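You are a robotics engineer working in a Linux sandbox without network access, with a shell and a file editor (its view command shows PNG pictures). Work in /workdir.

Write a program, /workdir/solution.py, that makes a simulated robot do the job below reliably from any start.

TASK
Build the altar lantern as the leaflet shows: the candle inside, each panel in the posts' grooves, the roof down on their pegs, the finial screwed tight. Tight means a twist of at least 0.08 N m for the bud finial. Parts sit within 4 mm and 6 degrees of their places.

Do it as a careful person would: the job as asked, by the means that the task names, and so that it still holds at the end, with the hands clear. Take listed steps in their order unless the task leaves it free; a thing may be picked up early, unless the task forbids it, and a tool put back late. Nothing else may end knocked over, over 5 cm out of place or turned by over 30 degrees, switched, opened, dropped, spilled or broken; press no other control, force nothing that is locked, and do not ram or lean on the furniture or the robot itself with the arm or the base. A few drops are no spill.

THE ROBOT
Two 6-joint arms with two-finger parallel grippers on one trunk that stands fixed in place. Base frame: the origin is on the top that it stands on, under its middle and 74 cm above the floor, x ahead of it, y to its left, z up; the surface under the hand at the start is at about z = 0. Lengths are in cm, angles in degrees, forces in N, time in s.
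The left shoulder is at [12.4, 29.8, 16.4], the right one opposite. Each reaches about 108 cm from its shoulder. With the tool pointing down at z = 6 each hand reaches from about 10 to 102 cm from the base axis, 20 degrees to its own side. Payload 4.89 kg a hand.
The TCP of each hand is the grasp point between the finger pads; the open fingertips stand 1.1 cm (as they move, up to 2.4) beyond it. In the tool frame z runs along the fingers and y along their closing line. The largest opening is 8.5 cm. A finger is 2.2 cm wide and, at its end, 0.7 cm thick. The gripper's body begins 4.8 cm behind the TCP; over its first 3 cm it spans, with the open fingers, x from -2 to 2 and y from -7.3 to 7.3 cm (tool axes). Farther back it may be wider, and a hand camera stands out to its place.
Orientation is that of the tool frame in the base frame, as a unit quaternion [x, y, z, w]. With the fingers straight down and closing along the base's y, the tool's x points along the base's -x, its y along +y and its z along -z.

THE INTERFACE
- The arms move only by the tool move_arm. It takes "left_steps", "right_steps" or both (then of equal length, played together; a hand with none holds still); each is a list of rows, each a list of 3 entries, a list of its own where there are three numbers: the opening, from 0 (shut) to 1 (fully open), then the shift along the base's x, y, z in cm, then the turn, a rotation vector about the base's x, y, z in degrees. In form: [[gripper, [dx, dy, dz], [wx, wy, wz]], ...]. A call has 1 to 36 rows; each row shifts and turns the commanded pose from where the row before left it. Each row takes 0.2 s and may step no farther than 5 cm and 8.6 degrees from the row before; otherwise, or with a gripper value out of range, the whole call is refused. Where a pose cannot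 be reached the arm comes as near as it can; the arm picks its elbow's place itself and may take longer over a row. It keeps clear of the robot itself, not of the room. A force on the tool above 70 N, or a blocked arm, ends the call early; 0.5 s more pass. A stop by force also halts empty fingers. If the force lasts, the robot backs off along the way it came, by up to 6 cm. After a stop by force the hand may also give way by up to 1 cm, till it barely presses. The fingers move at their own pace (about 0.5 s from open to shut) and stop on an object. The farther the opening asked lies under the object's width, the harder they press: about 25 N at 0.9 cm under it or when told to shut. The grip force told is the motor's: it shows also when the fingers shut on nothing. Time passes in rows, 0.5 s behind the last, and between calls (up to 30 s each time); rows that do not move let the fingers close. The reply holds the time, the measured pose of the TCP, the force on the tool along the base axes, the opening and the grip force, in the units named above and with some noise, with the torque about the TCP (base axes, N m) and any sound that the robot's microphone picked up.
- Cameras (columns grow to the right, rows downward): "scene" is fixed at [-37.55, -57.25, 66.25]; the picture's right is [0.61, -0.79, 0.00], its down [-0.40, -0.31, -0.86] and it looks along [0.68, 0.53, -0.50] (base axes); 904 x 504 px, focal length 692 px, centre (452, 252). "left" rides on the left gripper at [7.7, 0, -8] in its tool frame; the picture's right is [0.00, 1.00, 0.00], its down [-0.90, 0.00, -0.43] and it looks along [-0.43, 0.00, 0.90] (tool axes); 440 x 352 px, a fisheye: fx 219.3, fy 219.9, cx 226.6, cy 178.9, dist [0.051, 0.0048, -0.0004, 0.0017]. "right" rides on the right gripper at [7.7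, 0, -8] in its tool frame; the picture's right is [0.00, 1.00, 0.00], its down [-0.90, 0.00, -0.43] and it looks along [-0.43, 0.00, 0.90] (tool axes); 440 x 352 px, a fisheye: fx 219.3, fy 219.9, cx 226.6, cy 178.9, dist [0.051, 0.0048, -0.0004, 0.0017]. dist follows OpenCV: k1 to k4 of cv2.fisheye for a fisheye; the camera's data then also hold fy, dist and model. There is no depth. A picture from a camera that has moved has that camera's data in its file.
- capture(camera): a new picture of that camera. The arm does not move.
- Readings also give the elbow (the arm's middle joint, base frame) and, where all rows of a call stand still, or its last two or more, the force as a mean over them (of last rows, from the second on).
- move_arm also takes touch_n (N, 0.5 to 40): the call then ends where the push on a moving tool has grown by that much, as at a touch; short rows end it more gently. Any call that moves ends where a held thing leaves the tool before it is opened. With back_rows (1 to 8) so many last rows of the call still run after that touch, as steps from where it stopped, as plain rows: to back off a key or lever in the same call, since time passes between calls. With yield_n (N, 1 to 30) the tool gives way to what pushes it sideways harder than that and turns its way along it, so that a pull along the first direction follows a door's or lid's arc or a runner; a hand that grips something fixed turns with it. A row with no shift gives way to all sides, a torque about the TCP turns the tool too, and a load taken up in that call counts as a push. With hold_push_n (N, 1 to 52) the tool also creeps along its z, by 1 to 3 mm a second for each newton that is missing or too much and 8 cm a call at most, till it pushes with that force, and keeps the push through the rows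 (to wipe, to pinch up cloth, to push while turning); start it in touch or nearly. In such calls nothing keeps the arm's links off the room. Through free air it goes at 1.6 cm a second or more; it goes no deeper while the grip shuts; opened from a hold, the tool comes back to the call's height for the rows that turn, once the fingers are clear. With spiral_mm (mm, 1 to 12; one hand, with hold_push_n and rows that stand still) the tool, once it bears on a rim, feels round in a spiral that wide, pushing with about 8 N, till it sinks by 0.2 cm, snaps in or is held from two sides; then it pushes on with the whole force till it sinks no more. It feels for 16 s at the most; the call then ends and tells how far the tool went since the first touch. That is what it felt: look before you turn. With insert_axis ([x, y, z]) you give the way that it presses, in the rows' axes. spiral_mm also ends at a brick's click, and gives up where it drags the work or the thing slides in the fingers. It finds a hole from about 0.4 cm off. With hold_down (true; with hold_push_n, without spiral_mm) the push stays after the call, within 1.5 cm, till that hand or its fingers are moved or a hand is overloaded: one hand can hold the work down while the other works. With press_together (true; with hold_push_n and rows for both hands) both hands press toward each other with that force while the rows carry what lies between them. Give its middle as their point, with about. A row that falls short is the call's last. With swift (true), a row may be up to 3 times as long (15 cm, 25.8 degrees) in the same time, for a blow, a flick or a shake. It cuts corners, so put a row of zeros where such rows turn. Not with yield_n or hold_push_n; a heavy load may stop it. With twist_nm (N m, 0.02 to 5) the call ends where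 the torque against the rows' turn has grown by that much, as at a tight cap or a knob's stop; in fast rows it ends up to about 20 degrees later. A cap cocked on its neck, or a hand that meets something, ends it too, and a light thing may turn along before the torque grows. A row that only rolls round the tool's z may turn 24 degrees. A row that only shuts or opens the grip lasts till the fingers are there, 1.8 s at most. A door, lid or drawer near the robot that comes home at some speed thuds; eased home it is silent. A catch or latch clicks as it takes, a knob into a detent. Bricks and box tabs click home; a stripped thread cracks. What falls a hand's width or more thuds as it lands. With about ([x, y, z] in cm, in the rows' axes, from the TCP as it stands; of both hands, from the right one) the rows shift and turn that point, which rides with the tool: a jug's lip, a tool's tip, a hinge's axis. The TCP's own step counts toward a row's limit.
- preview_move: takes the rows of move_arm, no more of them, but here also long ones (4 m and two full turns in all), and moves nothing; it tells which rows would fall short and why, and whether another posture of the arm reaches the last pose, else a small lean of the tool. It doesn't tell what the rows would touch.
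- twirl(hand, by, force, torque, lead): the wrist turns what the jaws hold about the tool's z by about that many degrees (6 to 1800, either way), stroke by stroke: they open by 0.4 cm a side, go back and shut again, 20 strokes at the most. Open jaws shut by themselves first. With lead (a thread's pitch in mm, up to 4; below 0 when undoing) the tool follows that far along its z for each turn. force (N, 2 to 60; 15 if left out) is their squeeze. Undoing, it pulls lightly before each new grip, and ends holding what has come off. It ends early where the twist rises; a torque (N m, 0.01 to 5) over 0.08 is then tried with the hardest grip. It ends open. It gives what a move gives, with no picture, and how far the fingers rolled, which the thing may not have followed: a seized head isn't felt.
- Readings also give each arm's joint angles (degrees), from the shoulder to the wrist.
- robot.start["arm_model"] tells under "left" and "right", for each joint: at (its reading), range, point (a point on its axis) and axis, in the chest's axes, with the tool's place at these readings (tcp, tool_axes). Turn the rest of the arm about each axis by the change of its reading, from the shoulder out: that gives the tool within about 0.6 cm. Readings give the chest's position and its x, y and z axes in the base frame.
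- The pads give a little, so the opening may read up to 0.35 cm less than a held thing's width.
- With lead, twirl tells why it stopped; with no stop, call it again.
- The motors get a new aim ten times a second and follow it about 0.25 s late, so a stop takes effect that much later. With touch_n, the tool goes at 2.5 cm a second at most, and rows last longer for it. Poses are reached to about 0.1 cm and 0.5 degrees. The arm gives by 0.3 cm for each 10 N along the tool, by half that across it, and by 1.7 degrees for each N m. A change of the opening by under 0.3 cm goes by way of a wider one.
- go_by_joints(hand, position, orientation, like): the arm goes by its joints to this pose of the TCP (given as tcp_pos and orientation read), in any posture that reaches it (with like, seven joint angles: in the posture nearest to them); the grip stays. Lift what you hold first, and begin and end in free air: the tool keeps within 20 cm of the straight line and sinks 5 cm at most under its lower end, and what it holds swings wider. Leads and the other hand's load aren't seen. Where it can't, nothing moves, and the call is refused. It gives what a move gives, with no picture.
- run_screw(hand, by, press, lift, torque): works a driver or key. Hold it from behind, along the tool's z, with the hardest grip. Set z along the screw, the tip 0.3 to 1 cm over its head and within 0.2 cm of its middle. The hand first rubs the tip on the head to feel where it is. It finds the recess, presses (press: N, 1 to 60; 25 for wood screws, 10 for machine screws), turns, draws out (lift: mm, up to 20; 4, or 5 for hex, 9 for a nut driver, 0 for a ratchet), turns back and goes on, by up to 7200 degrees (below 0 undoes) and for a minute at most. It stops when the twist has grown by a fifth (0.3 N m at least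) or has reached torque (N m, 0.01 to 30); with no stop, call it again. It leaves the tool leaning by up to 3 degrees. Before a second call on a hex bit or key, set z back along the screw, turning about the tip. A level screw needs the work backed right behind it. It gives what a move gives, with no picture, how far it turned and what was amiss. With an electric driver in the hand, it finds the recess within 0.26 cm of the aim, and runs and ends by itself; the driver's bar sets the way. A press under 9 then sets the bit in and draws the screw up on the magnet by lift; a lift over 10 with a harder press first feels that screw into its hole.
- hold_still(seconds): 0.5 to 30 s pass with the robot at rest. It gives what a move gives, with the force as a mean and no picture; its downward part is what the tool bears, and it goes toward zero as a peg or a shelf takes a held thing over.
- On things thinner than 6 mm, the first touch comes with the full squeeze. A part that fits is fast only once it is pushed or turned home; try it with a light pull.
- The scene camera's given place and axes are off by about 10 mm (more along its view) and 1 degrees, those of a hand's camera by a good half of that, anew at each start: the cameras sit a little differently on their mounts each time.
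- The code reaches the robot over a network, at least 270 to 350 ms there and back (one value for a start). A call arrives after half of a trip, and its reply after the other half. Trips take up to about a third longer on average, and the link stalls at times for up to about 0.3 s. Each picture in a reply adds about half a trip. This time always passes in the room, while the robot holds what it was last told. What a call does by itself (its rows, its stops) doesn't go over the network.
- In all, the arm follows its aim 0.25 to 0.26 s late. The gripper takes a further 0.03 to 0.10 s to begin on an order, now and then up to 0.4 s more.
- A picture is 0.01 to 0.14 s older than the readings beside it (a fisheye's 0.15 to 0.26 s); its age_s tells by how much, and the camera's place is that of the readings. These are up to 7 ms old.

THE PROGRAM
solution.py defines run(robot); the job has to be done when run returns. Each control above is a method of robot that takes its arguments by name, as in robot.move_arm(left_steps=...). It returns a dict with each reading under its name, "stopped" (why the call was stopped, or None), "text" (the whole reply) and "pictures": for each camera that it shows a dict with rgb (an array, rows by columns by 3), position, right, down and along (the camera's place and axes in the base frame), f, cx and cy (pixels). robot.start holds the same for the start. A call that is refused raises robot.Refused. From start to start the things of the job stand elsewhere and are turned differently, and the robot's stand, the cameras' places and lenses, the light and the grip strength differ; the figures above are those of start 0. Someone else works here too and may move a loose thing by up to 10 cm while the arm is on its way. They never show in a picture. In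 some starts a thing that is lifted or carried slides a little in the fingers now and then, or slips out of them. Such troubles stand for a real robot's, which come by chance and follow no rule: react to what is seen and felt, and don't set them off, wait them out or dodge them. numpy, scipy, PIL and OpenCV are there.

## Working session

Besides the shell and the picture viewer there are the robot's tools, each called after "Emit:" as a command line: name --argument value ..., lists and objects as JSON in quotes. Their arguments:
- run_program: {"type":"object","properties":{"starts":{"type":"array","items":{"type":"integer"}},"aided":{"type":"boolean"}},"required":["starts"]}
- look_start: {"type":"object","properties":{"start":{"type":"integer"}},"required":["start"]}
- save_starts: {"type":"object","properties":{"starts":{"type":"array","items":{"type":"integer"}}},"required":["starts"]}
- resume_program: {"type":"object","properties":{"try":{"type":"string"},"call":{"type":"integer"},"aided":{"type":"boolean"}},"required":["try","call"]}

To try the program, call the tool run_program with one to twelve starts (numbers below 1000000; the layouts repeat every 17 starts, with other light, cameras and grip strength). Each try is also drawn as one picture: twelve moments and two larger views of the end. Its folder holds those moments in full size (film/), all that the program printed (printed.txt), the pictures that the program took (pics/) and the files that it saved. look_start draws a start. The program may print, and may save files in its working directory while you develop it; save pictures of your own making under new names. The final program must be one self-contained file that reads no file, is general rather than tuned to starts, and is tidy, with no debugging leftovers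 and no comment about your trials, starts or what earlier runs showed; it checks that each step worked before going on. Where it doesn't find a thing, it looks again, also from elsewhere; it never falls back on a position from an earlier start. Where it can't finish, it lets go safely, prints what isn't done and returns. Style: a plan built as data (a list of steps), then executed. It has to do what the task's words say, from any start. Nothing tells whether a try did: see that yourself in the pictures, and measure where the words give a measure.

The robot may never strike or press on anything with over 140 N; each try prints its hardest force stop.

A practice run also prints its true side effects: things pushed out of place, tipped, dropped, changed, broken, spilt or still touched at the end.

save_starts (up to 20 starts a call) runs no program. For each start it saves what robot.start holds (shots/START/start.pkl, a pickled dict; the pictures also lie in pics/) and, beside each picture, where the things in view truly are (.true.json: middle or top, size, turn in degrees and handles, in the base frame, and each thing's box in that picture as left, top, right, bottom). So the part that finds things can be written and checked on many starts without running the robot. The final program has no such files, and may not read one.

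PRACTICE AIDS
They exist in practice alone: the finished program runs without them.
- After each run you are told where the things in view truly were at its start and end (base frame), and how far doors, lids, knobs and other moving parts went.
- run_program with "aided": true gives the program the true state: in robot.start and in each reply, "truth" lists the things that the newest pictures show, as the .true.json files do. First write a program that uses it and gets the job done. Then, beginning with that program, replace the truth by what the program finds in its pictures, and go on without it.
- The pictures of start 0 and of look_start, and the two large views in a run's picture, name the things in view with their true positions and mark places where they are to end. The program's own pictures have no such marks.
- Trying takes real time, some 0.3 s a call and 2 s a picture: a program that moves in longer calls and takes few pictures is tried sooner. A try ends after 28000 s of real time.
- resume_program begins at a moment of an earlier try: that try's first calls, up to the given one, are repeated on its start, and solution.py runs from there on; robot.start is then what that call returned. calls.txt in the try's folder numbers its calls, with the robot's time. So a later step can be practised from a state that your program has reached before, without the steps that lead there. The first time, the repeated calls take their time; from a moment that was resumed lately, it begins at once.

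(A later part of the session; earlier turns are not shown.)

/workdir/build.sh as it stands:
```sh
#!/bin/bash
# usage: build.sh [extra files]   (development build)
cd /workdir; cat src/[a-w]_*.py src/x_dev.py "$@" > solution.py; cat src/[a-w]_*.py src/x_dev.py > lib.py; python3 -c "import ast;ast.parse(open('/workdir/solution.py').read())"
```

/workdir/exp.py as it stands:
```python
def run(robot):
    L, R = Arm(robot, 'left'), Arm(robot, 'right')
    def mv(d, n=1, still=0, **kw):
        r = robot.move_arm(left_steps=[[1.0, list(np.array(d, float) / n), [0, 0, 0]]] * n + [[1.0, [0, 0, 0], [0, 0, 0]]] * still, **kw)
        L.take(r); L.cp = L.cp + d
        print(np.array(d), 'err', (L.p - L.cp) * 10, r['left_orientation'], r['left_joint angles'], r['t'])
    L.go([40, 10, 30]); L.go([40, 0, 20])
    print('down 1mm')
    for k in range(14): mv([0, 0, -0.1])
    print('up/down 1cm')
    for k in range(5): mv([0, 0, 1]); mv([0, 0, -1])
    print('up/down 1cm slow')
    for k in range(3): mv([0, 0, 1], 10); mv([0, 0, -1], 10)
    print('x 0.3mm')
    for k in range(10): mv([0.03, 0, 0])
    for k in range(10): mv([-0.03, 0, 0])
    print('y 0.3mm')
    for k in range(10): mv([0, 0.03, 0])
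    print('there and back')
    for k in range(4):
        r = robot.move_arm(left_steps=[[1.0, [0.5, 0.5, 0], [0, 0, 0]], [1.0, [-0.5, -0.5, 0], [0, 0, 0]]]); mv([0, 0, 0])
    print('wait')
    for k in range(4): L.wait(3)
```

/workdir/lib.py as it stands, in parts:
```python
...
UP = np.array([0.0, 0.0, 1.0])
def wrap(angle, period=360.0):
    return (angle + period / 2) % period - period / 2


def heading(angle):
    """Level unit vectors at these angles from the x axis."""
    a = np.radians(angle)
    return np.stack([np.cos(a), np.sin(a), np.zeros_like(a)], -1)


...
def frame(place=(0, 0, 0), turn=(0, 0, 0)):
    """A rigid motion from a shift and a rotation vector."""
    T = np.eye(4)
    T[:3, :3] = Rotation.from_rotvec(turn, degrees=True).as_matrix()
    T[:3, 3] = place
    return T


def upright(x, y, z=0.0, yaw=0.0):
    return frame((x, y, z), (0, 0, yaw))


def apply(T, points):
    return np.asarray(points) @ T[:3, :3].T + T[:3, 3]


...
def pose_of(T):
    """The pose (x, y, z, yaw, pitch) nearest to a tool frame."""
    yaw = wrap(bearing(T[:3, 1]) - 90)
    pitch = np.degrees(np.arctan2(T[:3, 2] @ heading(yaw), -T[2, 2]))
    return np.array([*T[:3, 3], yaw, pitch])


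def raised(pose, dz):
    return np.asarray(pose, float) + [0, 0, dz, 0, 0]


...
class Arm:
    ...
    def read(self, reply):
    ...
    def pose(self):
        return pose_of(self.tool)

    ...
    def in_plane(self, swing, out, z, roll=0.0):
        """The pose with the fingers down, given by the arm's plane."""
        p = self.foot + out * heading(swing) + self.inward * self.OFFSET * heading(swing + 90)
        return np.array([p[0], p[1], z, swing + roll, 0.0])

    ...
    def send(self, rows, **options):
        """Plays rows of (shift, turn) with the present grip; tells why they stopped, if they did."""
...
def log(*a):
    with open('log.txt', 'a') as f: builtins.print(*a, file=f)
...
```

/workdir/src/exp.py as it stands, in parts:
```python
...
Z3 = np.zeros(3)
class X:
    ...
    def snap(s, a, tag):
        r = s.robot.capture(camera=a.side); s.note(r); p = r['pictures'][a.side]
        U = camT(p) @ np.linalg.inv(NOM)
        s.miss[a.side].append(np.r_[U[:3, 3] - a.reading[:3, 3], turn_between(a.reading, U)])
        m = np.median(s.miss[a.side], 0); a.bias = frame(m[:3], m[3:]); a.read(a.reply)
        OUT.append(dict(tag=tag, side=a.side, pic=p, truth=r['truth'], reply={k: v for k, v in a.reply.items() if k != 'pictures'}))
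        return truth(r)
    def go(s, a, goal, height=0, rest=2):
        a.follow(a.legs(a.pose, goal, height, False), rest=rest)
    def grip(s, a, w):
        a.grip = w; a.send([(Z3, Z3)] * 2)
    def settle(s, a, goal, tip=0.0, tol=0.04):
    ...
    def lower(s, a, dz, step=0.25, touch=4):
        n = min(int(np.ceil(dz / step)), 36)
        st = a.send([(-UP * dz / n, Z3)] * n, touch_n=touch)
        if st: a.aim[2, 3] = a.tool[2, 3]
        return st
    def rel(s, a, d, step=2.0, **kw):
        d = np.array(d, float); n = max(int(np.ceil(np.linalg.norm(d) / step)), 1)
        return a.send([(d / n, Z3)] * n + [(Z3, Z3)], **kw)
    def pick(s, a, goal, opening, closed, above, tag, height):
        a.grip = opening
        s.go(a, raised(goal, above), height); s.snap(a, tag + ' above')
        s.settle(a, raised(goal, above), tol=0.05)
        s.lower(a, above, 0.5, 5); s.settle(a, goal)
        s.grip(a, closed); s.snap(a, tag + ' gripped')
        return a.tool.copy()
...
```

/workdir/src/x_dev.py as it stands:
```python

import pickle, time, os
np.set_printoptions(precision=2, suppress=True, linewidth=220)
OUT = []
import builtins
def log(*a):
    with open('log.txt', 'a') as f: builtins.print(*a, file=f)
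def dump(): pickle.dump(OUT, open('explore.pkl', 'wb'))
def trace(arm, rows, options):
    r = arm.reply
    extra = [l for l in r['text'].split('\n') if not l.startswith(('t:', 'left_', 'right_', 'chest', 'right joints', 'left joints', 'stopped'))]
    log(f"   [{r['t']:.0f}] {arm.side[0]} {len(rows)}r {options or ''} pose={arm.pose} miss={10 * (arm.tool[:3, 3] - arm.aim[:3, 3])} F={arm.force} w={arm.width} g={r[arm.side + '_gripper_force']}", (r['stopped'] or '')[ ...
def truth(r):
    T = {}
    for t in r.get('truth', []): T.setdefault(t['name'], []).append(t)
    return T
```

View /workdir/view/a.png

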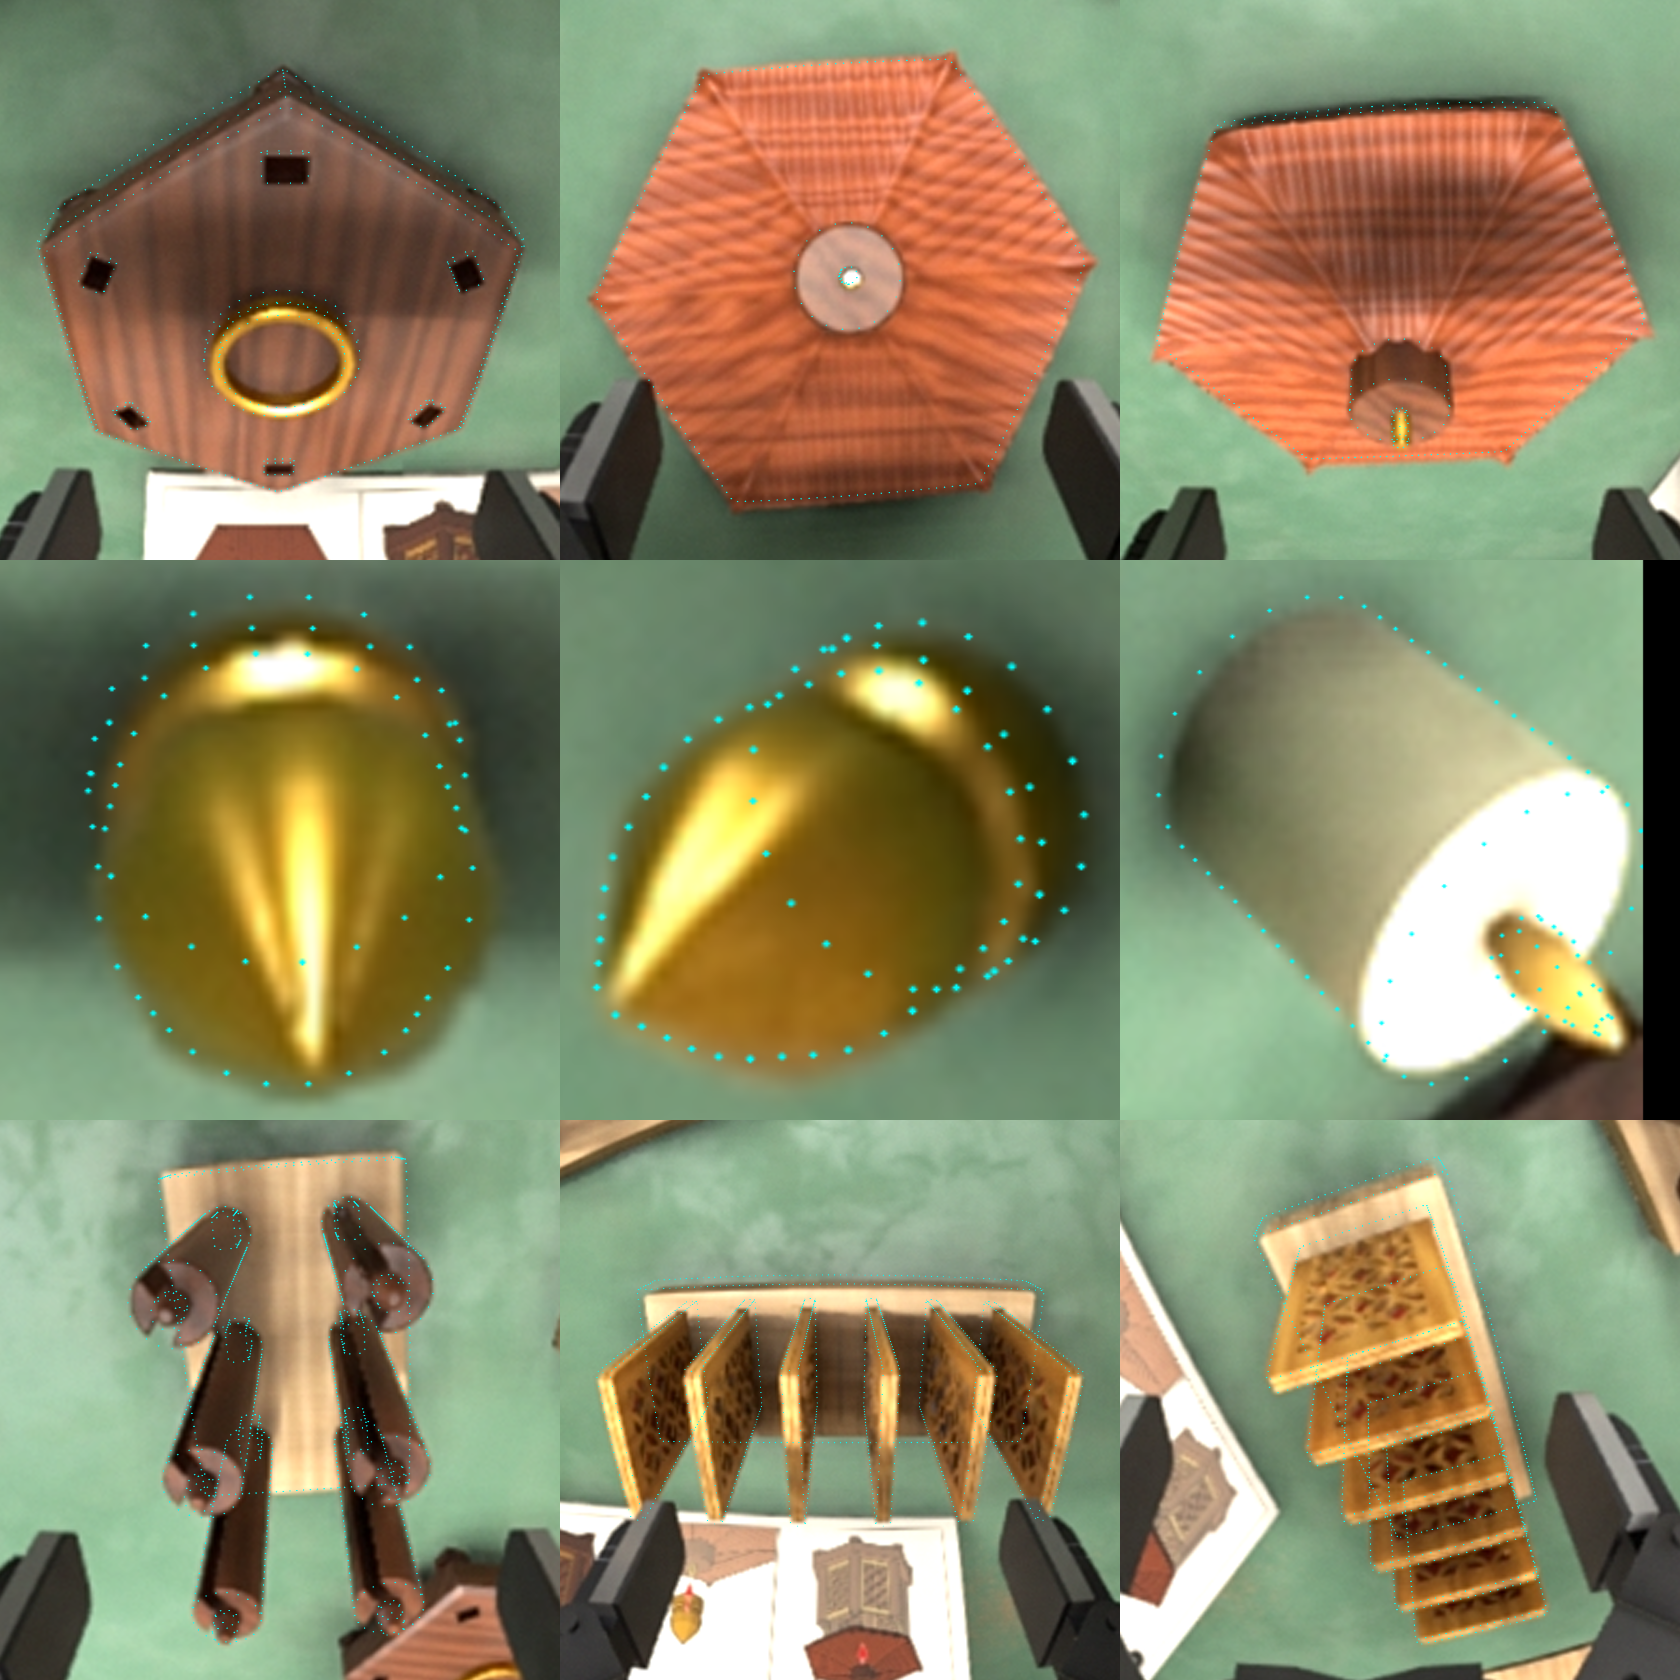

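```bash
cd /workdir && python3 - <<'E'
s=open('src/exp.py').read()
s=s[:s.index('BASE = ')]
s+='''
def near(l, p): return min(l, key=lambda t: np.linalg.norm(np.array(t['centre']) - p))
def inhand(x, a, name, t, tag):
    if name not in t: log('INHAND', tag, 'not seen'); return
    q = near(t[name], a.tool[:3, 3]); log('INHAND', tag, apply(np.linalg.inv(a.tool), q['centre']), 'yaw', round(wrap(q['yaw'] - a.pose[3]), 1), 'tilt', q['tilt'], 'w', a.width)
def flat(held, keep_yaw=0):
    pitch = np.degrees(np.arctan2(held[0, 2], -held[2, 2]))
    return frame((held[0, 3], 0, held[2, 3]), (0, 180 - pitch, 0)) @ upright(0, 0, 0, keep_yaw)
def run2(robot):
    x = X(robot); L, R = x.arms.values()
    B = np.array([38.02, -1.19, 0.75])
    def base():
        t = x.T['lantern base'][0]; n = np.array([*t['centre'][:2], t['yaw']])
        if np.abs(n - B)[:2].max() > 0.12 or abs(n[2] - B[2]) > 0.9: log('BASE MOVED', B, n); B[:] = n
        return B
    def loose(a, name, z, opening, closed, above, tag, height):
        for k in range(3):
            c = np.array(x.T[name][0]['centre']); a.grip = opening
            x.go(a, [c[0], c[1], z + above + 3, 0, 0], height); x.snap(a, tag + ' look')
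            n = np.array(x.T[name][0]['centre'])
            if np.abs(n - c).max() < 0.3: break
            log('MOVED', name, c, n)
        G = x.pick(a, [c[0], c[1], z, 0, 0], opening, closed, above, tag, 0)
        return flat(np.linalg.inv(G) @ upright(c[0], c[1], 0, 0), wrap(x.T[name][0]['yaw'], 60))
    for a in (L, R): x.go(a, raised(a.pose, 40 - a.pose[2])); x.snap(a, 'up')
    x.go(L, L.in_plane(-20, 35, 45)); x.snap(L, 'up')
    loose(R, 'battery candle', 4.2, 6.0, 2.9, 7, 'candle', 0)
    bx, by, byaw = base()
    x.rel(R, [0, 0, 8]); x.go(R, [bx, by, 9.2, 0, 0]); inhand(x, R, 'battery candle', x.snap(R, 'candle hover'), 'candle'); bx, by, byaw = base()
    x.settle(R, [bx, by, 8.7, 0, 0], tol=0.05)
    x.lower(R, 1.7); x.grip(R, 6.0); x.rel(R, [0, 0, 10]); x.snap(R, 'candle done')
    x.go(R, R.in_plane(-10, 38, 45), 30)
    rack = upright(23.65, 16.88, 0, 14.1)
    slots = [(i * 2.3, j * 4.5) for j in (-1, 0, 1) for i in (1, -1)]
    for k, (i, j) in enumerate(slots):
        p = apply(rack, [i, j, 0])
        q = near(x.T['lantern post'], p + 7 * UP)
        if np.abs(q['centre'][:2] - p[:2]).max() > 0.3: log('MOVED post', p, q)
        G = x.pick(L, [p[0], p[1], 12.0, 14.1, 0], 3.4, 1.0, 5.5, f'post{k}', 20)
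        held = flat(np.linalg.inv(G) @ upright(p[0], p[1], 0.5, 14.1))
        x.rel(L, [0, 0, 3], 0.5); x.rel(L, [0, 0, 12]); inhand(x, L, 'lantern post', x.snap(L, f'post{k} lifted'), f'post{k} lifted')
        def target():
            bx, by, byaw = base(); ang = byaw + 60 * [0, 1, 2, 5, 4, 3][k]
            m = np.array([bx, by, 0]) + 6.6 * heading(ang)
            return pose_of(upright(m[0], m[1], 3.2 + 0.4, ang) @ np.linalg.inv(held))
        x.go(L, raised(target(), 1.0), 27); inhand(x, L, 'lantern post', x.snap(L, f'post{k} hover'), f'post{k} hover')
        goal = target(); x.go(L, goal); x.settle(L, goal, 11.5)
        st = x.lower(L, 2.8, 0.15, 4)
        log('POST', k, 'z', L.pose[2].round(2))
        if L.pose[2] > 13.0:
            L.send([(Z3, Z3)] * 10, hold_push_n=8)
            log('POST pushed', k, 'z', L.pose[2].round(2))
        if L.pose[2] > 14.0:
            L.send([(Z3, Z3)] * 3, hold_push_n=10, spiral_mm=3)
            log('POST spiral', k, 'z', L.pose[2].round(2))
        L.aim = L.tool.copy()
        x.snap(L, f'post{k} seated')
        x.grip(L, 3.4); x.rel(L, [0, 0, 6]); t = x.snap(L, f'post{k} done')
    rack = upright(39.15, 27.3, 0, -0.4)
    for k in range(6):
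        p = apply(rack, [0, -7.5 + 3 * k, 0])
        G = x.pick(L, [p[0], p[1], 9.6, -0.4, 0], 1.7, 0.0, 5.0, f'panel{k}', 20)
        held = flat(np.linalg.inv(G) @ upright(p[0], p[1], 0.4, -0.4))
        x.rel(L, [0, 0, 3], 0.5); x.rel(L, [0, 0, 13]); inhand(x, L, 'pierced panel', x.snap(L, f'panel{k} lifted'), f'panel{k} lifted')
        def target():
            bx, by, byaw = base(); ang = byaw + 30 + 60 * k
            m = np.array([bx, by, 0]) + 5.716 * heading(ang)
            return pose_of(upright(m[0], m[1], 14.4, wrap(ang + 90 + 37, 180) - 37) @ np.linalg.inv(held))
        x.go(L, raised(target(), 0.5), 25); inhand(x, L, 'pierced panel', x.snap(L, f'panel{k} hover'), f'panel{k} hover')
        goal = target(); x.go(L, raised(goal, -0.8)); x.settle(L, raised(goal, -0.8), 9.2)
        st = x.lower(L, 1.5, 0.15, 4)
        log('PANEL entry', k, 'z', L.pose[2].round(2), bool(st))
        if st:
            c = [(0.12 * heading(a), Z3) for a in range(0, 720, 45)]
            L.send([(-0.1 * (heading(90) * 1.2 + heading(0) * 0.5), Z3)] + c, hold_push_n=3)
            log('PANEL wiggled', k, 'z', L.pose[2].round(2))
            L.aim = L.tool.copy()
            if L.pose[2] > 22:
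                L.send([(Z3, Z3)] * 3, hold_push_n=8, spiral_mm=3)
                log('PANEL spiral', k, 'z', L.pose[2].round(2)); L.aim = L.tool.copy()
        x.snap(L, f'panel{k} entered')
        if L.pose[2] > 12.7:
            st = x.lower(L, L.pose[2] - 12.0, 0.4, 6)
            log('PANEL down', k, 'z', L.pose[2].round(2), L.force)
        if L.pose[2] > 12.7:
            L.send([(Z3, Z3)] * 20, hold_push_n=10)
            log('PANEL pushed', k, 'z', L.pose[2].round(2))
        L.aim = L.tool.copy()
        x.snap(L, f'panel{k} seated')
        x.grip(L, 1.7); x.rel(L, [0, 0, 6]); t = x.snap(L, f'panel{k} done')
    x.go(L, L.in_plane(-10, 38, 45), 30)
    held = loose(R, 'lantern roof', 5.95, 5.0, 2.2, 7, 'roof', 30)
    x.rel(R, [0, 0, 2], 0.5); x.rel(R, [0, 0, 15]); inhand(x, R, 'lantern roof', x.snap(R, 'roof lifted'), 'roof lifted')
    def target():
        bx, by, byaw = base(); return pose_of(upright(bx, by, 14.5, byaw) @ np.linalg.inv(held))
    x.go(R, raised(target(), 1), 23); inhand(x, R, 'lantern roof', x.snap(R, 'roof hover'), 'roof hover')
    goal = target(); x.go(R, goal); x.settle(R, goal, 6)
    x.lower(R, 1.8, 0.12, 5); log('ROOF z', R.pose[2].round(2), R.force)
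    for f in (8, 16):
        R.send([(Z3, Z3)] * 8, hold_push_n=f); log('ROOF pushed', f, R.pose[2].round(2), R.force)
    R.aim = R.tool.copy(); x.snap(R, 'roof seated')
    x.grip(R, 5); x.rel(R, [0, 0, 8]); t = x.snap(R, 'roof done'); log('ROOF', t.get('lantern roof'))
    held = loose(R, 'bud finial', 2.75, 4.6, 1.8, 7, 'finial', 28)
    x.rel(R, [0, 0, 10]); inhand(x, R, 'bud finial', x.snap(R, 'finial lifted'), 'finial lifted')
    bx, by, byaw = base(); goal = pose_of(upright(bx, by, 19.8, 0) @ np.linalg.inv(held)); goal[3] = 0
    x.go(R, raised(goal, 2), 25); inhand(x, R, 'bud finial', x.snap(R, 'finial hover'), 'finial hover')
    x.go(R, goal); x.settle(R, goal, 2.7)
    x.lower(R, 1.8, 0.1, 3); log('FINIAL z', R.pose[2].round(2), R.force)
    R.send([(Z3, Z3)] * 6, hold_push_n=4); log('FINIAL pushed', R.pose[2].round(2), R.force)
    t = x.snap(R, 'finial set'); log('FINIAL', t.get('bud finial'))
    for k in range(8):
        r = robot.twirl(hand='right', by=360, force=15, torque=0.12, lead=1.0); R.read(r)
        log('FINIAL twirl', R.pose, R.force, R.width, r['stopped'], [l for l in r['text'].split('\\n') if not l.startswith(('t:', 'left_', 'right_', 'chest', 'head'))], [k for k in r if not k.startswith(('left_', 'right_'))])
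        t = x.snap(R, f'finial twirl{k}'); log('FINIAL', [(n, t[n][0]['centre'], t[n][0]['yaw']) for n in ('bud finial', 'lantern roof', 'lantern base') if n in t])
        if r['stopped']: break
    R.aim = R.tool.copy(); x.grip(R, 4.6); x.rel(R, [0, 0, 8]); x.snap(R, 'finial done')
'''
open('src/exp.py','w').write(s)
E
./build.sh src/exp.py
```

```text
(no output)
```

Emit:
run_program --starts '[55,72,89,106,123,140]' --aided true

```text
start 55: the program crashed; ended at 686 s after 394 calls; force stops 0; side effects: none; picture: runs/013_start55/film.png
truly, at the start (base frame, cm): lantern base middle [38.0, -1.2, 2.0], turned 1.0 degrees; battery candle middle [24.5, -11.0, 3.1], turned -25.0 degrees; lantern post middle [20.3, 20.7, 7.0], turned 14.0 degrees; pierced panel middle [39.2, 34.8, 5.4], turned 0.0 degrees; lantern post middle [24.8, 21.8, 7.0], turned 14.0 degrees; pierced panel middle [39.2, 31.8, 5.4], turned 0.0 degrees; lantern post middle [21.4, 16.3, 7.0], turned 14.0 degrees; pierced panel middle [39.2, 28.8, 5.4], turned 0.0 degrees; lantern post middle [25.9, 17.4, 7.0], turned 14.0 degrees; pierced panel middle [39.1, 25.8, 5.4], turned 0.0 degrees; lantern post middle [22.5, 12.0, 7.0], turned 14.0 degrees; pierced panel middle [39.1, 22.8, 5.4], turned 0.0 degrees; lantern post middle [27.0, 13.1, 7.0], turned 14.0 degrees; pierced panel middle [39.1, 19.8, 5.4], turned 0.0 degrees; lantern roof middle [39.6, -23.7, 3.2], turned -86.0 degrees; bud finial middle [22.9, -26.6, 2.1], turned -91.0 degrees
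truly, at the end (base frame, cm): lantern base middle [37.9, -1.2, 2.0], turned 0.0 degrees; battery candle middle [37.9, -1.3, 6.3], turned -25.0 degrees; lantern post middle [31.3, -1.2, 7.8], turned -179.0 degrees; pierced panel middle [42.8, -4.0, 8.2], turned -120.0 degrees; lantern post middle [34.6, -6.9, 7.8], turned -120.0 degrees; pierced panel middle [37.9, -6.9, 8.2], turned 0.0 degrees; lantern post middle [41.2, -6.9, 7.8], turned -60.0 degrees; pierced panel middle [32.9, -4.1, 8.2], turned -60.0 degrees; lantern post middle [34.5, 4.5, 7.8], turned 120.0 degrees; pierced panel middle [32.9, 1.7, 8.2], turned -120.0 degrees; lantern post middle [41.1, 4.5, 7.8], turned 60.0 degrees; pierced panel middle [37.8, 4.5, 8.2], turned 0.0 degrees; lantern post middle [44.5, -1.1, 7.8], turned 0.0 degrees; pierced panel middle [42.8, 1.7, 8.2], turned -59.0 degrees; lantern roof middle [37.9, -1.2, 16.5], turned -60.0 degrees; bud finial middle [22.9, -26.6, 2.1], turned -91.0 degrees
Traceback (most recent call last):
  File "solution.py", line 451, in run
    try: run2(robot)
         ~~~~^^^^^^^
  File "solution.py", line 558, in run2
    x.go(R, raised(goal, 2), 25); inhand(x, R, 'bud finial', x.snap(R, 'finial hover'), 'finial hover')
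    ~~~~^^^^^^^^^^^^^^^^^^^^^^^^
  File "solution.py", line 421, in go
    a.follow(a.legs(a.pose, goal, height, False), rest=rest)
    ~~~~~~~~^^^^^^^^^^^^^^^^^^^^^^^^^^^^^^^^^^^^^^^^^^^^^^^^
  File "solution.py", line 290, in follow
    raise Trouble(f'the {self.side} arm fell short of its aim')
<run_path>.Trouble: the right arm fell short of its aim

start 72: the program crashed; ended at 645 s after 359 calls; force stops 0; side effects: none; picture: runs/013_start72/film.png
truly, at the start (base frame, cm): lantern base middle [38.0, -1.2, 2.0], turned 1.0 degrees; battery candle middle [24.5, -11.0, 3.1], turned -25.0 degrees; lantern post middle [20.3, 20.7, 7.0], turned 14.0 degrees; pierced panel middle [39.2, 34.8, 5.4], turned 0.0 degrees; lantern post middle [24.8, 21.8, 7.0], turned 14.0 degrees; pierced panel middle [39.2, 31.8, 5.4], turned 0.0 degrees; lantern post middle [21.4, 16.3, 7.0], turned 14.0 degrees; pierced panel middle [39.2, 28.8, 5.4], turned 0.0 degrees; lantern post middle [25.9, 17.4, 7.0], turned 14.0 degrees; pierced panel middle [39.1, 25.8, 5.4], turned 0.0 degrees; lantern post middle [22.5, 12.0, 7.0], turned 14.0 degrees; pierced panel middle [39.1, 22.8, 5.4], turned 0.0 degrees; lantern post middle [27.0, 13.1, 7.0], turned 14.0 degrees; pierced panel middle [39.1, 19.8, 5.4], turned 0.0 degrees; lantern roof middle [39.6, -23.7, 3.2], turned -86.0 degrees; bud finial middle [22.9, -26.6, 2.1], turned -91.0 degrees
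truly, at the end (base frame, cm): lantern base middle [37.9, -1.3, 2.0], turned 0.0 degrees; battery candle middle [38.0, -1.3, 6.3], turned -26.0 degrees; lantern post middle [31.3, -1.2, 7.8], turned 180.0 degrees; pierced panel middle [37.5, -12.4, 0.3], turned 98.0 degrees; lantern post middle [34.6, -7.0, 7.8], turned -120.0 degrees; pierced panel middle [37.8, -7.0, 8.2], turned 0.0 degrees; lantern post middle [41.2, -7.0, 7.8], turned -60.0 degrees; pierced panel middle [32.9, -4.1, 8.2], turned -60.0 degrees; lantern post middle [34.7, 4.5, 7.8], turned 120.0 degrees; pierced panel middle [33.0, 1.6, 8.2], turned -121.0 degrees; lantern post middle [41.2, 4.5, 7.8], turned 60.0 degrees; pierced panel middle [37.9, 4.5, 8.2], turned 0.0 degrees; lantern post middle [44.5, -1.3, 7.8], turned 0.0 degrees; pierced panel middle [42.9, 1.6, 8.2], turned -60.0 degrees; lantern roof middle [37.9, -1.2, 16.5], turned -60.0 degrees; bud finial middle [22.9, -26.6, 2.1], turned -91.0 degrees
Traceback (most recent call last):
  File "solution.py", line 451, in run
    try: run2(robot)
         ~~~~^^^^^^^
  File "solution.py", line 558, in run2
    x.go(R, raised(goal, 2), 25); inhand(x, R, 'bud finial', x.snap(R, 'finial hover'), 'finial hover')
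    ~~~~^^^^^^^^^^^^^^^^^^^^^^^^
  File "solution.py", line 421, in go
    a.follow(a.legs(a.pose, goal, height, False), rest=rest)
    ~~~~~~~~^^^^^^^^^^^^^^^^^^^^^^^^^^^^^^^^^^^^^^^^^^^^^^^^
  File "solution.py", line 290, in follow
    raise Trouble(f'the {self.side} arm fell short of its aim')
<run_path>.Trouble: the right arm fell short of its aim

start 89: the program crashed; ended at 763 s after 441 calls; force stops 0; side effects: none; picture: runs/013_start89/film.png
truly, at the start (base frame, cm): lantern base middle [38.0, -1.2, 2.0], turned 1.0 degrees; battery candle middle [24.5, -11.0, 3.1], turned -25.0 degrees; lantern post middle [20.3, 20.7, 7.0], turned 14.0 degrees; pierced panel middle [39.2, 34.8, 5.4], turned 0.0 degrees; lantern post middle [24.8, 21.8, 7.0], turned 14.0 degrees; pierced panel middle [39.2, 31.8, 5.4], turned 0.0 degrees; lantern post middle [21.4, 16.3, 7.0], turned 14.0 degrees; pierced panel middle [39.2, 28.8, 5.4], turned 0.0 degrees; lantern post middle [25.9, 17.4, 7.0], turned 14.0 degrees; pierced panel middle [39.1, 25.8, 5.4], turned 0.0 degrees; lantern post middle [22.5, 12.0, 7.0], turned 14.0 degrees; pierced panel middle [39.1, 22.8, 5.4], turned 0.0 degrees; lantern post middle [27.0, 13.1, 7.0], turned 14.0 degrees; pierced panel middle [39.1, 19.8, 5.4], turned 0.0 degrees; lantern roof middle [39.6, -23.7, 3.2], turned -86.0 degrees; bud finial middle [22.9, -26.6, 2.1], turned -91.0 degrees
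truly, at the end (base frame, cm): lantern base middle [38.0, -1.0, 2.0], turned 2.0 degrees; battery candle middle [38.0, -1.0, 6.3], turned -15.0 degrees; lantern post middle [27.8, -7.5, 2.5], turned 12.0 degrees; pierced panel middle [44.6, -5.7, 3.6], turned -129.0 degrees; lantern post middle [34.9, -6.9, 7.8], turned -118.0 degrees; pierced panel middle [38.1, -6.8, 8.2], turned 1.0 degrees; lantern post middle [46.9, -16.2, 1.0], turned -136.0 degrees; pierced panel middle [33.1, -4.1, 8.2], turned -58.0 degrees; lantern post middle [34.4, 4.6, 7.8], turned 122.0 degrees; pierced panel middle [32.8, 1.5, 8.2], turned -118.0 degrees; lantern post middle [41.0, 4.8, 7.8], turned 62.0 degrees; pierced panel middle [37.7, 4.7, 8.2], turned 2.0 degrees; lantern post middle [47.8, -8.6, 1.0], turned -169.0 degrees; pierced panel middle [44.9, 1.6, 3.5], turned -75.0 degrees; lantern roof middle [37.9, -1.1, 16.5], turned -57.0 degrees; bud finial middle [22.9, -26.6, 2.1], turned -91.0 degrees
Traceback (most recent call last):
  File "solution.py", line 451, in run
    try: run2(robot)
         ~~~~^^^^^^^
  File "solution.py", line 558, in run2
    x.go(R, raised(goal, 2), 25); inhand(x, R, 'bud finial', x.snap(R, 'finial hover'), 'finial hover')
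    ~~~~^^^^^^^^^^^^^^^^^^^^^^^^
  File "solution.py", line 421, in go
    a.follow(a.legs(a.pose, goal, height, False), rest=rest)
    ~~~~~~~~^^^^^^^^^^^^^^^^^^^^^^^^^^^^^^^^^^^^^^^^^^^^^^^^
  File "solution.py", line 290, in follow
    raise Trouble(f'the {self.side} arm fell short of its aim')
<run_path>.Trouble: the right arm fell short of its aim

start 106: the program crashed; ended at 657 s after 391 calls; force stops 0; side effects: lan finial is still touched; picture: runs/013_start106/film.png
truly, at the start (base frame, cm): lantern base middle [38.0, -1.2, 2.0], turned 1.0 degrees; battery candle middle [24.5, -11.0, 3.1], turned -25.0 degrees; lantern post middle [20.3, 20.7, 7.0], turned 14.0 degrees; pierced panel middle [39.2, 34.8, 5.4], turned 0.0 degrees; lantern post middle [24.8, 21.8, 7.0], turned 14.0 degrees; pierced panel middle [39.2, 31.8, 5.4], turned 0.0 degrees; lantern post middle [21.4, 16.3, 7.0], turned 14.0 degrees; pierced panel middle [39.2, 28.8, 5.4], turned 0.0 degrees; lantern post middle [25.9, 17.4, 7.0], turned 14.0 degrees; pierced panel middle [39.1, 25.8, 5.4], turned 0.0 degrees; lantern post middle [22.5, 12.0, 7.0], turned 14.0 degrees; pierced panel middle [39.1, 22.8, 5.4], turned 0.0 degrees; lantern post middle [27.0, 13.1, 7.0], turned 14.0 degrees; pierced panel middle [39.1, 19.8, 5.4], turned 0.0 degrees; lantern roof middle [39.6, -23.7, 3.2], turned -86.0 degrees; bud finial middle [22.9, -26.6, 2.1], turned -91.0 degrees
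truly, at the end (base frame, cm): lantern base middle [37.9, -1.2, 2.0], turned 1.0 degrees; battery candle middle [38.0, -1.2, 6.3], turned -25.0 degrees; lantern post middle [31.3, -1.3, 7.8], turned -179.0 degrees; pierced panel middle [42.9, -4.0, 8.2], turned -119.0 degrees; lantern post middle [34.7, -7.0, 7.8], turned -119.0 degrees; pierced panel middle [38.0, -6.9, 8.2], turned 0.0 degrees; lantern post middle [41.3, -6.9, 7.8], turned -59.0 degrees; pierced panel middle [36.8, -4.2, 5.9], turned -85.0 degrees; lantern post middle [34.5, 4.5, 7.8], turned 121.0 degrees; pierced panel middle [32.9, 1.6, 8.2], turned -120.0 degrees; lantern post middle [41.1, 4.6, 7.8], turned 61.0 degrees; pierced panel middle [37.8, 4.5, 8.2], turned 0.0 degrees; lantern post middle [44.5, -1.1, 7.8], turned 1.0 degrees; pierced panel middle [42.8, 1.7, 8.2], turned -59.0 degrees; lantern roof middle [37.9, -1.1, 16.5], turned -59.0 degrees; bud finial middle [38.6, -1.2, 33.5], turned -91.0 degrees
Traceback (most recent call last):
  File "solution.py", line 451, in run
    try: run2(robot)
         ~~~~^^^^^^^
  File "solution.py", line 558, in run2
    x.go(R, raised(goal, 2), 25); inhand(x, R, 'bud finial', x.snap(R, 'finial hover'), 'finial hover')
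    ~~~~^^^^^^^^^^^^^^^^^^^^^^^^
  File "solution.py", line 421, in go
    a.follow(a.legs(a.pose, goal, height, False), rest=rest)
    ~~~~~~~~^^^^^^^^^^^^^^^^^^^^^^^^^^^^^^^^^^^^^^^^^^^^^^^^
  File "solution.py", line 290, in follow
    raise Trouble(f'the {self.side} arm fell short of its aim')
<run_path>.Trouble: the right arm fell short of its aim

start 123: the program crashed; ended at 690 s after 385 calls; force stops 1, the hardest at 70 N; side effects: none; picture: runs/013_start123/film.png
truly, at the start (base frame, cm): lantern base middle [38.0, -1.2, 2.0], turned 1.0 degrees; battery candle middle [24.5, -11.0, 3.1], turned -25.0 degrees; lantern post middle [20.3, 20.7, 7.0], turned 14.0 degrees; pierced panel middle [39.2, 34.8, 5.4], turned 0.0 degrees; lantern post middle [24.8, 21.8, 7.0], turned 14.0 degrees; pierced panel middle [39.2, 31.8, 5.4], turned 0.0 degrees; lantern post middle [21.4, 16.3, 7.0], turned 14.0 degrees; pierced panel middle [39.2, 28.8, 5.4], turned 0.0 degrees; lantern post middle [25.9, 17.4, 7.0], turned 14.0 degrees; pierced panel middle [39.1, 25.8, 5.4], turned 0.0 degrees; lantern post middle [22.5, 12.0, 7.0], turned 14.0 degrees; pierced panel middle [39.1, 22.8, 5.4], turned 0.0 degrees; lantern post middle [27.0, 13.1, 7.0], turned 14.0 degrees; pierced panel middle [39.1, 19.8, 5.4], turned 0.0 degrees; lantern roof middle [39.6, -23.7, 3.2], turned -86.0 degrees; bud finial middle [22.9, -26.6, 2.1], turned -91.0 degrees
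truly, at the end (base frame, cm): lantern base middle [38.0, -1.2, 2.0], turned 1.0 degrees; battery candle middle [38.0, -1.2, 6.3], turned -23.0 degrees; lantern post middle [31.4, -1.3, 7.8], turned -179.0 degrees; pierced panel middle [43.1, -3.9, 8.2], turned -119.0 degrees; lantern post middle [34.8, -7.0, 7.8], turned -119.0 degrees; pierced panel middle [38.0, -7.2, 9.8], turned -4.0 degrees; lantern post middle [34.9, -4.9, 4.2], turned -112.0 degrees; pierced panel middle [33.1, -4.1, 10.2], turned -60.0 degrees; lantern post middle [34.7, 4.5, 7.8], turned 121.0 degrees; pierced panel middle [33.0, 1.6, 8.2], turned -120.0 degrees; lantern post middle [41.3, 4.6, 7.8], turned 61.0 degrees; pierced panel middle [38.0, 4.5, 8.2], turned 1.0 degrees; lantern post middle [44.7, -1.1, 7.8], turned 1.0 degrees; pierced panel middle [43.0, 1.8, 8.2], turned -59.0 degrees; lantern roof middle [37.7, -1.3, 17.9], turned -59.0 degrees; bud finial middle [22.9, -26.6, 2.1], turned -91.0 degrees
Traceback (most recent call last):
  File "solution.py", line 451, in run
    try: run2(robot)
         ~~~~^^^^^^^
  File "solution.py", line 558, in run2
    x.go(R, raised(goal, 2), 25); inhand(x, R, 'bud finial', x.snap(R, 'finial hover'), 'finial hover')
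    ~~~~^^^^^^^^^^^^^^^^^^^^^^^^
  File "solution.py", line 421, in go
    a.follow(a.legs(a.pose, goal, height, False), rest=rest)
    ~~~~~~~~^^^^^^^^^^^^^^^^^^^^^^^^^^^^^^^^^^^^^^^^^^^^^^^^
  File "solution.py", line 290, in follow
    raise Trouble(f'the {self.side} arm fell short of its aim')
<run_path>.Trouble: the right arm fell short of its aim

start 140: the program crashed; ended at 704 s after 407 calls; force stops 0; side effects: none; picture: runs/013_start140/film.png
truly, at the start (base frame, cm): lantern base middle [38.0, -1.2, 2.0], turned 1.0 degrees; battery candle middle [24.5, -11.0, 3.1], turned -25.0 degrees; lantern post middle [20.3, 20.7, 7.0], turned 14.0 degrees; pierced panel middle [39.2, 34.8, 5.4], turned 0.0 degrees; lantern post middle [24.8, 21.8, 7.0], turned 14.0 degrees; pierced panel middle [39.2, 31.8, 5.4], turned 0.0 degrees; lantern post middle [21.4, 16.3, 7.0], turned 14.0 degrees; pierced panel middle [39.2, 28.8, 5.4], turned 0.0 degrees; lantern post middle [25.9, 17.4, 7.0], turned 14.0 degrees; pierced panel middle [39.1, 25.8, 5.4], turned 0.0 degrees; lantern post middle [22.5, 12.0, 7.0], turned 14.0 degrees; pierced panel middle [39.1, 22.8, 5.4], turned 0.0 degrees; lantern post middle [27.0, 13.1, 7.0], turned 14.0 degrees; pierced panel middle [39.1, 19.8, 5.4], turned 0.0 degrees; lantern roof middle [39.6, -23.7, 3.2], turned -86.0 degrees; bud finial middle [22.9, -26.6, 2.1], turned -91.0 degrees
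truly, at the end (base frame, cm): lantern base middle [37.9, -1.1, 2.0], turned 0.0 degrees; battery candle middle [38.0, -1.1, 6.3], turned -25.0 degrees; lantern post middle [31.3, -1.1, 7.8], turned -180.0 degrees; pierced panel middle [42.9, -3.9, 8.2], turned -120.0 degrees; lantern post middle [34.6, -6.8, 7.8], turned -120.0 degrees; pierced panel middle [37.9, -6.8, 8.2], turned 0.0 degrees; lantern post middle [41.2, -6.8, 7.8], turned -60.0 degrees; pierced panel middle [33.0, -3.9, 8.2], turned -60.0 degrees; lantern post middle [34.6, 4.6, 7.8], turned 120.0 degrees; pierced panel middle [33.0, 1.8, 8.2], turned -120.0 degrees; lantern post middle [41.2, 4.6, 7.8], turned 60.0 degrees; pierced panel middle [37.9, 4.6, 8.2], turned 1.0 degrees; lantern post middle [44.5, -1.1, 7.8], turned 0.0 degrees; pierced panel middle [42.9, 1.8, 8.2], turned -59.0 degrees; lantern roof middle [37.9, -1.1, 16.5], turned -59.0 degrees; bud finial middle [22.9, -26.6, 2.1], turned -91.0 degrees
Traceback (most recent call last):
  File "solution.py", line 451, in run
    try: run2(robot)
         ~~~~^^^^^^^
  File "solution.py", line 558, in run2
    x.go(R, raised(goal, 2), 25); inhand(x, R, 'bud finial', x.snap(R, 'finial hover'), 'finial hover')
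    ~~~~^^^^^^^^^^^^^^^^^^^^^^^^
  File "solution.py", line 421, in go
    a.follow(a.legs(a.pose, goal, height, False), rest=rest)
    ~~~~~~~~^^^^^^^^^^^^^^^^^^^^^^^^^^^^^^^^^^^^^^^^^^^^^^^^
  File "solution.py", line 290, in follow
    raise Trouble(f'the {self.side} arm fell short of its aim')
<run_path>.Trouble: the right arm fell short of its aim
```

```bash
cd /workdir; for d in runs/013*; do echo == $d; grep -E "^(POST|PANEL|BASE|MOVED)" $d/log.txt | sed -E 's/ z / /; s/POST/T/; s/PANEL/P/; s/ \[[-0-9. ]*\]$//' | cut -c1-100 | tr '\n' ';'; echo; grep -E "^(ROOF)" $d/log.txt | cut -c1-150; done
```

```text
== runs/013_start106
T 0 12.86;T 1 14.72;T pushed 1 12.98;BASE MOVED [38.02 -1.19  0.75];T 2 12.82;T 3 12.88;T 4 12.84;T 5 12.76;P entry 0 21.27 False;P down 0 12.39;P entry 1 21.31 False;P down 1 12.43;P entry 2 21.37 False;P down 2 12.43;P entry 3 22.46 True;P wiggled 3 22.46;P spiral 3 22.38;P down 3 22.28;P pushed 3 22.23;P entry 4 21.31 False;P down 4 12.43;P entry 5 21.48 False;P down 5 12.55;
ROOF z 19.25 [ 0.   0.1 -2.3]
ROOF pushed 8 19.24 [-1.  -0.5  4.1]
ROOF pushed 16 19.24 [-3.1 -0.9 13.6]
ROOF [{'name': 'lantern roof', 'centre': [37.9, -1.1, 16.5], 'size': [19.0, 16.5, 6.3], 'yaw': -59.0, 'tilt': 0, 'foot_top_z': [13.3, 19.6]}]
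== runs/013_start123
T 0 14.71;T pushed 0 14.71;T spiral 0 12.82;T 1 12.79;T 2 12.85;T 3 14.78;T pushed 3 14.77;T spiral 3 14.6;T 4 14.61;T pushed 4 14.6;T spiral 4 12.65;T 5 12.81;P entry 0 21.3 False;P down 0 12.35;P entry 1 21.17 False;P down 1 12.45;P entry 2 21.48 False;P down 2 12.46;P entry 3 21.32 False;P down 3 14.35;P pushed 3 14.32;P entry 4 21.06 False;P down 4 14.18;P pushed 4 14.13;P entry 5 21.23 False;P down 5 12.23;
ROOF z 20.73 [ 1.6 -0.2 -0.1]
ROOF pushed 8 20.7 [ 1.  -1.7  4.9]
ROOF pushed 16 20.67 [-0.5 -0.7 10.6]
ROOF [{'name': 'lantern roof', 'centre': [37.7, -1.3, 17.9], 'size': [19.0, 16.5, 6.3], 'yaw': -59.0, 'tilt': 4, 'foot_top_z': [14.2, 21.7]}]
== runs/013_start140
T 0 12.68;T 1 12.71;T 2 12.73;T 3 12.83;T 4 12.93;T 5 12.92;P entry 0 22.47 True;P wiggled 0 22.48;P spiral 0 14.37;P down 0 12.37;P entry 1 21.54 False;P down 1 12.54;P entry 2 21.37 False;P down 2 12.35;P entry 3 21.45 False;P down 3 12.45;P entry 4 21.18 False;P down 4 12.41;BASE MOVED [38.02 -1.19  0.75];P entry 5 22.48 True;P wiggled 5 20.6;P down 5 12.37;
ROOF z 19.25 [ 0.6 -0.3 -3.2]
ROOF pushed 8 19.25 [-0.7 -1.   4.3]
ROOF pushed 16 19.25 [-2.  -1.3 10.5]
ROOF [{'name': 'lantern roof', 'centre': [37.9, -1.1, 16.5], 'size': [19.0, 16.5, 6.3], 'yaw': -59.0, 'tilt': 0, 'foot_top_z': [13.3, 19.6]}]
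== runs/013_start55
T 0 14.69;T pushed 0 14.64;T spiral 0 12.54;BASE MOVED [38.02 -1.19  0.75];T 1 12.74;T 2 14.91;T pushed 2 14.87;T spiral 2 13.51;T 3 14.57;T pushed 3 14.56;T spiral 3 12.64;T 4 12.84;T 5 12.67;P entry 0 21.45 False;P down 0 12.42;P entry 1 21.24 False;P down 1 12.62;P entry 2 22.38 True;P wiggled 2 20.6;P down 2 12.34;P entry 3 21.33 False;P down 3 12.35;P entry 4 21.45 False;P down 4 12.52;P entry 5 21.34 False;P down 5 12.41;
ROOF z 19.23 [-0.2  0.  -3.1]
ROOF pushed 8 19.23 [-1.2 -1.   5.1]
ROOF pushed 16 19.23 [-1.6 -1.9 10.8]
ROOF [{'name': 'lantern roof', 'centre': [37.9, -1.2, 16.5], 'size': [19.0, 16.5, 6.3], 'yaw': -60.0, 'tilt': 0, 'foot_top_z': [13.3, 19.6]}]
== runs/013_start72
T 0 12.79;T 1 12.82;T 2 12.77;T 3 14.71;T pushed 3 14.7;T spiral 3 12.72;BASE MOVED [38.02 -1.19  0.75];T 4 12.82;T 5 12.82;P entry 0 22.45 True;P wiggled 0 20.55;P down 0 12.38;P entry 1 21.33 False;P down 1 12.4;P entry 2 22.44 True;P wiggled 2 22.46;P spiral 2 14.37;P down 2 12.38;P entry 3 21.31 False;P down 3 12.38;P entry 4 21.33 False;P down 4 12.41;P entry 5 22.53 True;P wiggled 5 22.52;P spiral 5 22.51;P down 5 22.52;P pushed 5 22.5;
ROOF z 19.2 [ 0.3  0.  -1.8]
ROOF pushed 8 19.2 [1.2 0.4 4. ]
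ROOF pushed 16 19.2 [ 0.4 -0.5 10.7]
ROOF [{'name': 'lantern roof', 'centre': [37.9, -1.2, 16.5], 'size': [19.0, 16.5, 6.3], 'yaw': -60.0, 'tilt': 0, 'foot_top_z': [13.3, 19.6]}]
== runs/013_start89
T 0 14.62;T pushed 0 14.61;T spiral 0 14.43;T 1 14.51;T pushed 1 12.78;BASE MOVED [38.02 -1.19  0.75];T 2 14.61;T pushed 2 14.6;T spiral 2 12.66;T 3 14.6;T pushed 3 14.6;T spiral 3 14.43;T 4 12.84;BASE MOVED [37.9 -1.2  1. ];T 5 14.69;T pushed 5 14.67;T spiral 5 14.46;P entry 0 21.21 False;P down 0 12.69;BASE MOVED [37.9 -1.2  0. ];P entry 1 21.4 False;P down 1 12.43;P entry 2 22.5 True;P wiggled 2 20.68;P down 2 12.44;P entry 3 21.18 False;P down 3 12.38;P entry 4 22.39 True;P wiggled 4 20.42;P down 4 12.31;P entry 5 22.26 True;P wiggled 5 22.26;P spiral 5 22.18;P down 5 21.77;P pushed 5 13.98;
ROOF z 20.21 [ 1.3  0.2 -3.3]
ROOF pushed 8 19.4 [-0.3  0.4  5.3]
ROOF pushed 16 19.39 [ 0.1 -0.3 13.4]
ROOF [{'name': 'lantern roof', 'centre': [37.9, -1.1, 16.5], 'size': [19.0, 16.5, 6.3], 'yaw': -57.0, 'tilt': 0, 'foot_top_z': [13.3, 19.6]}]
```

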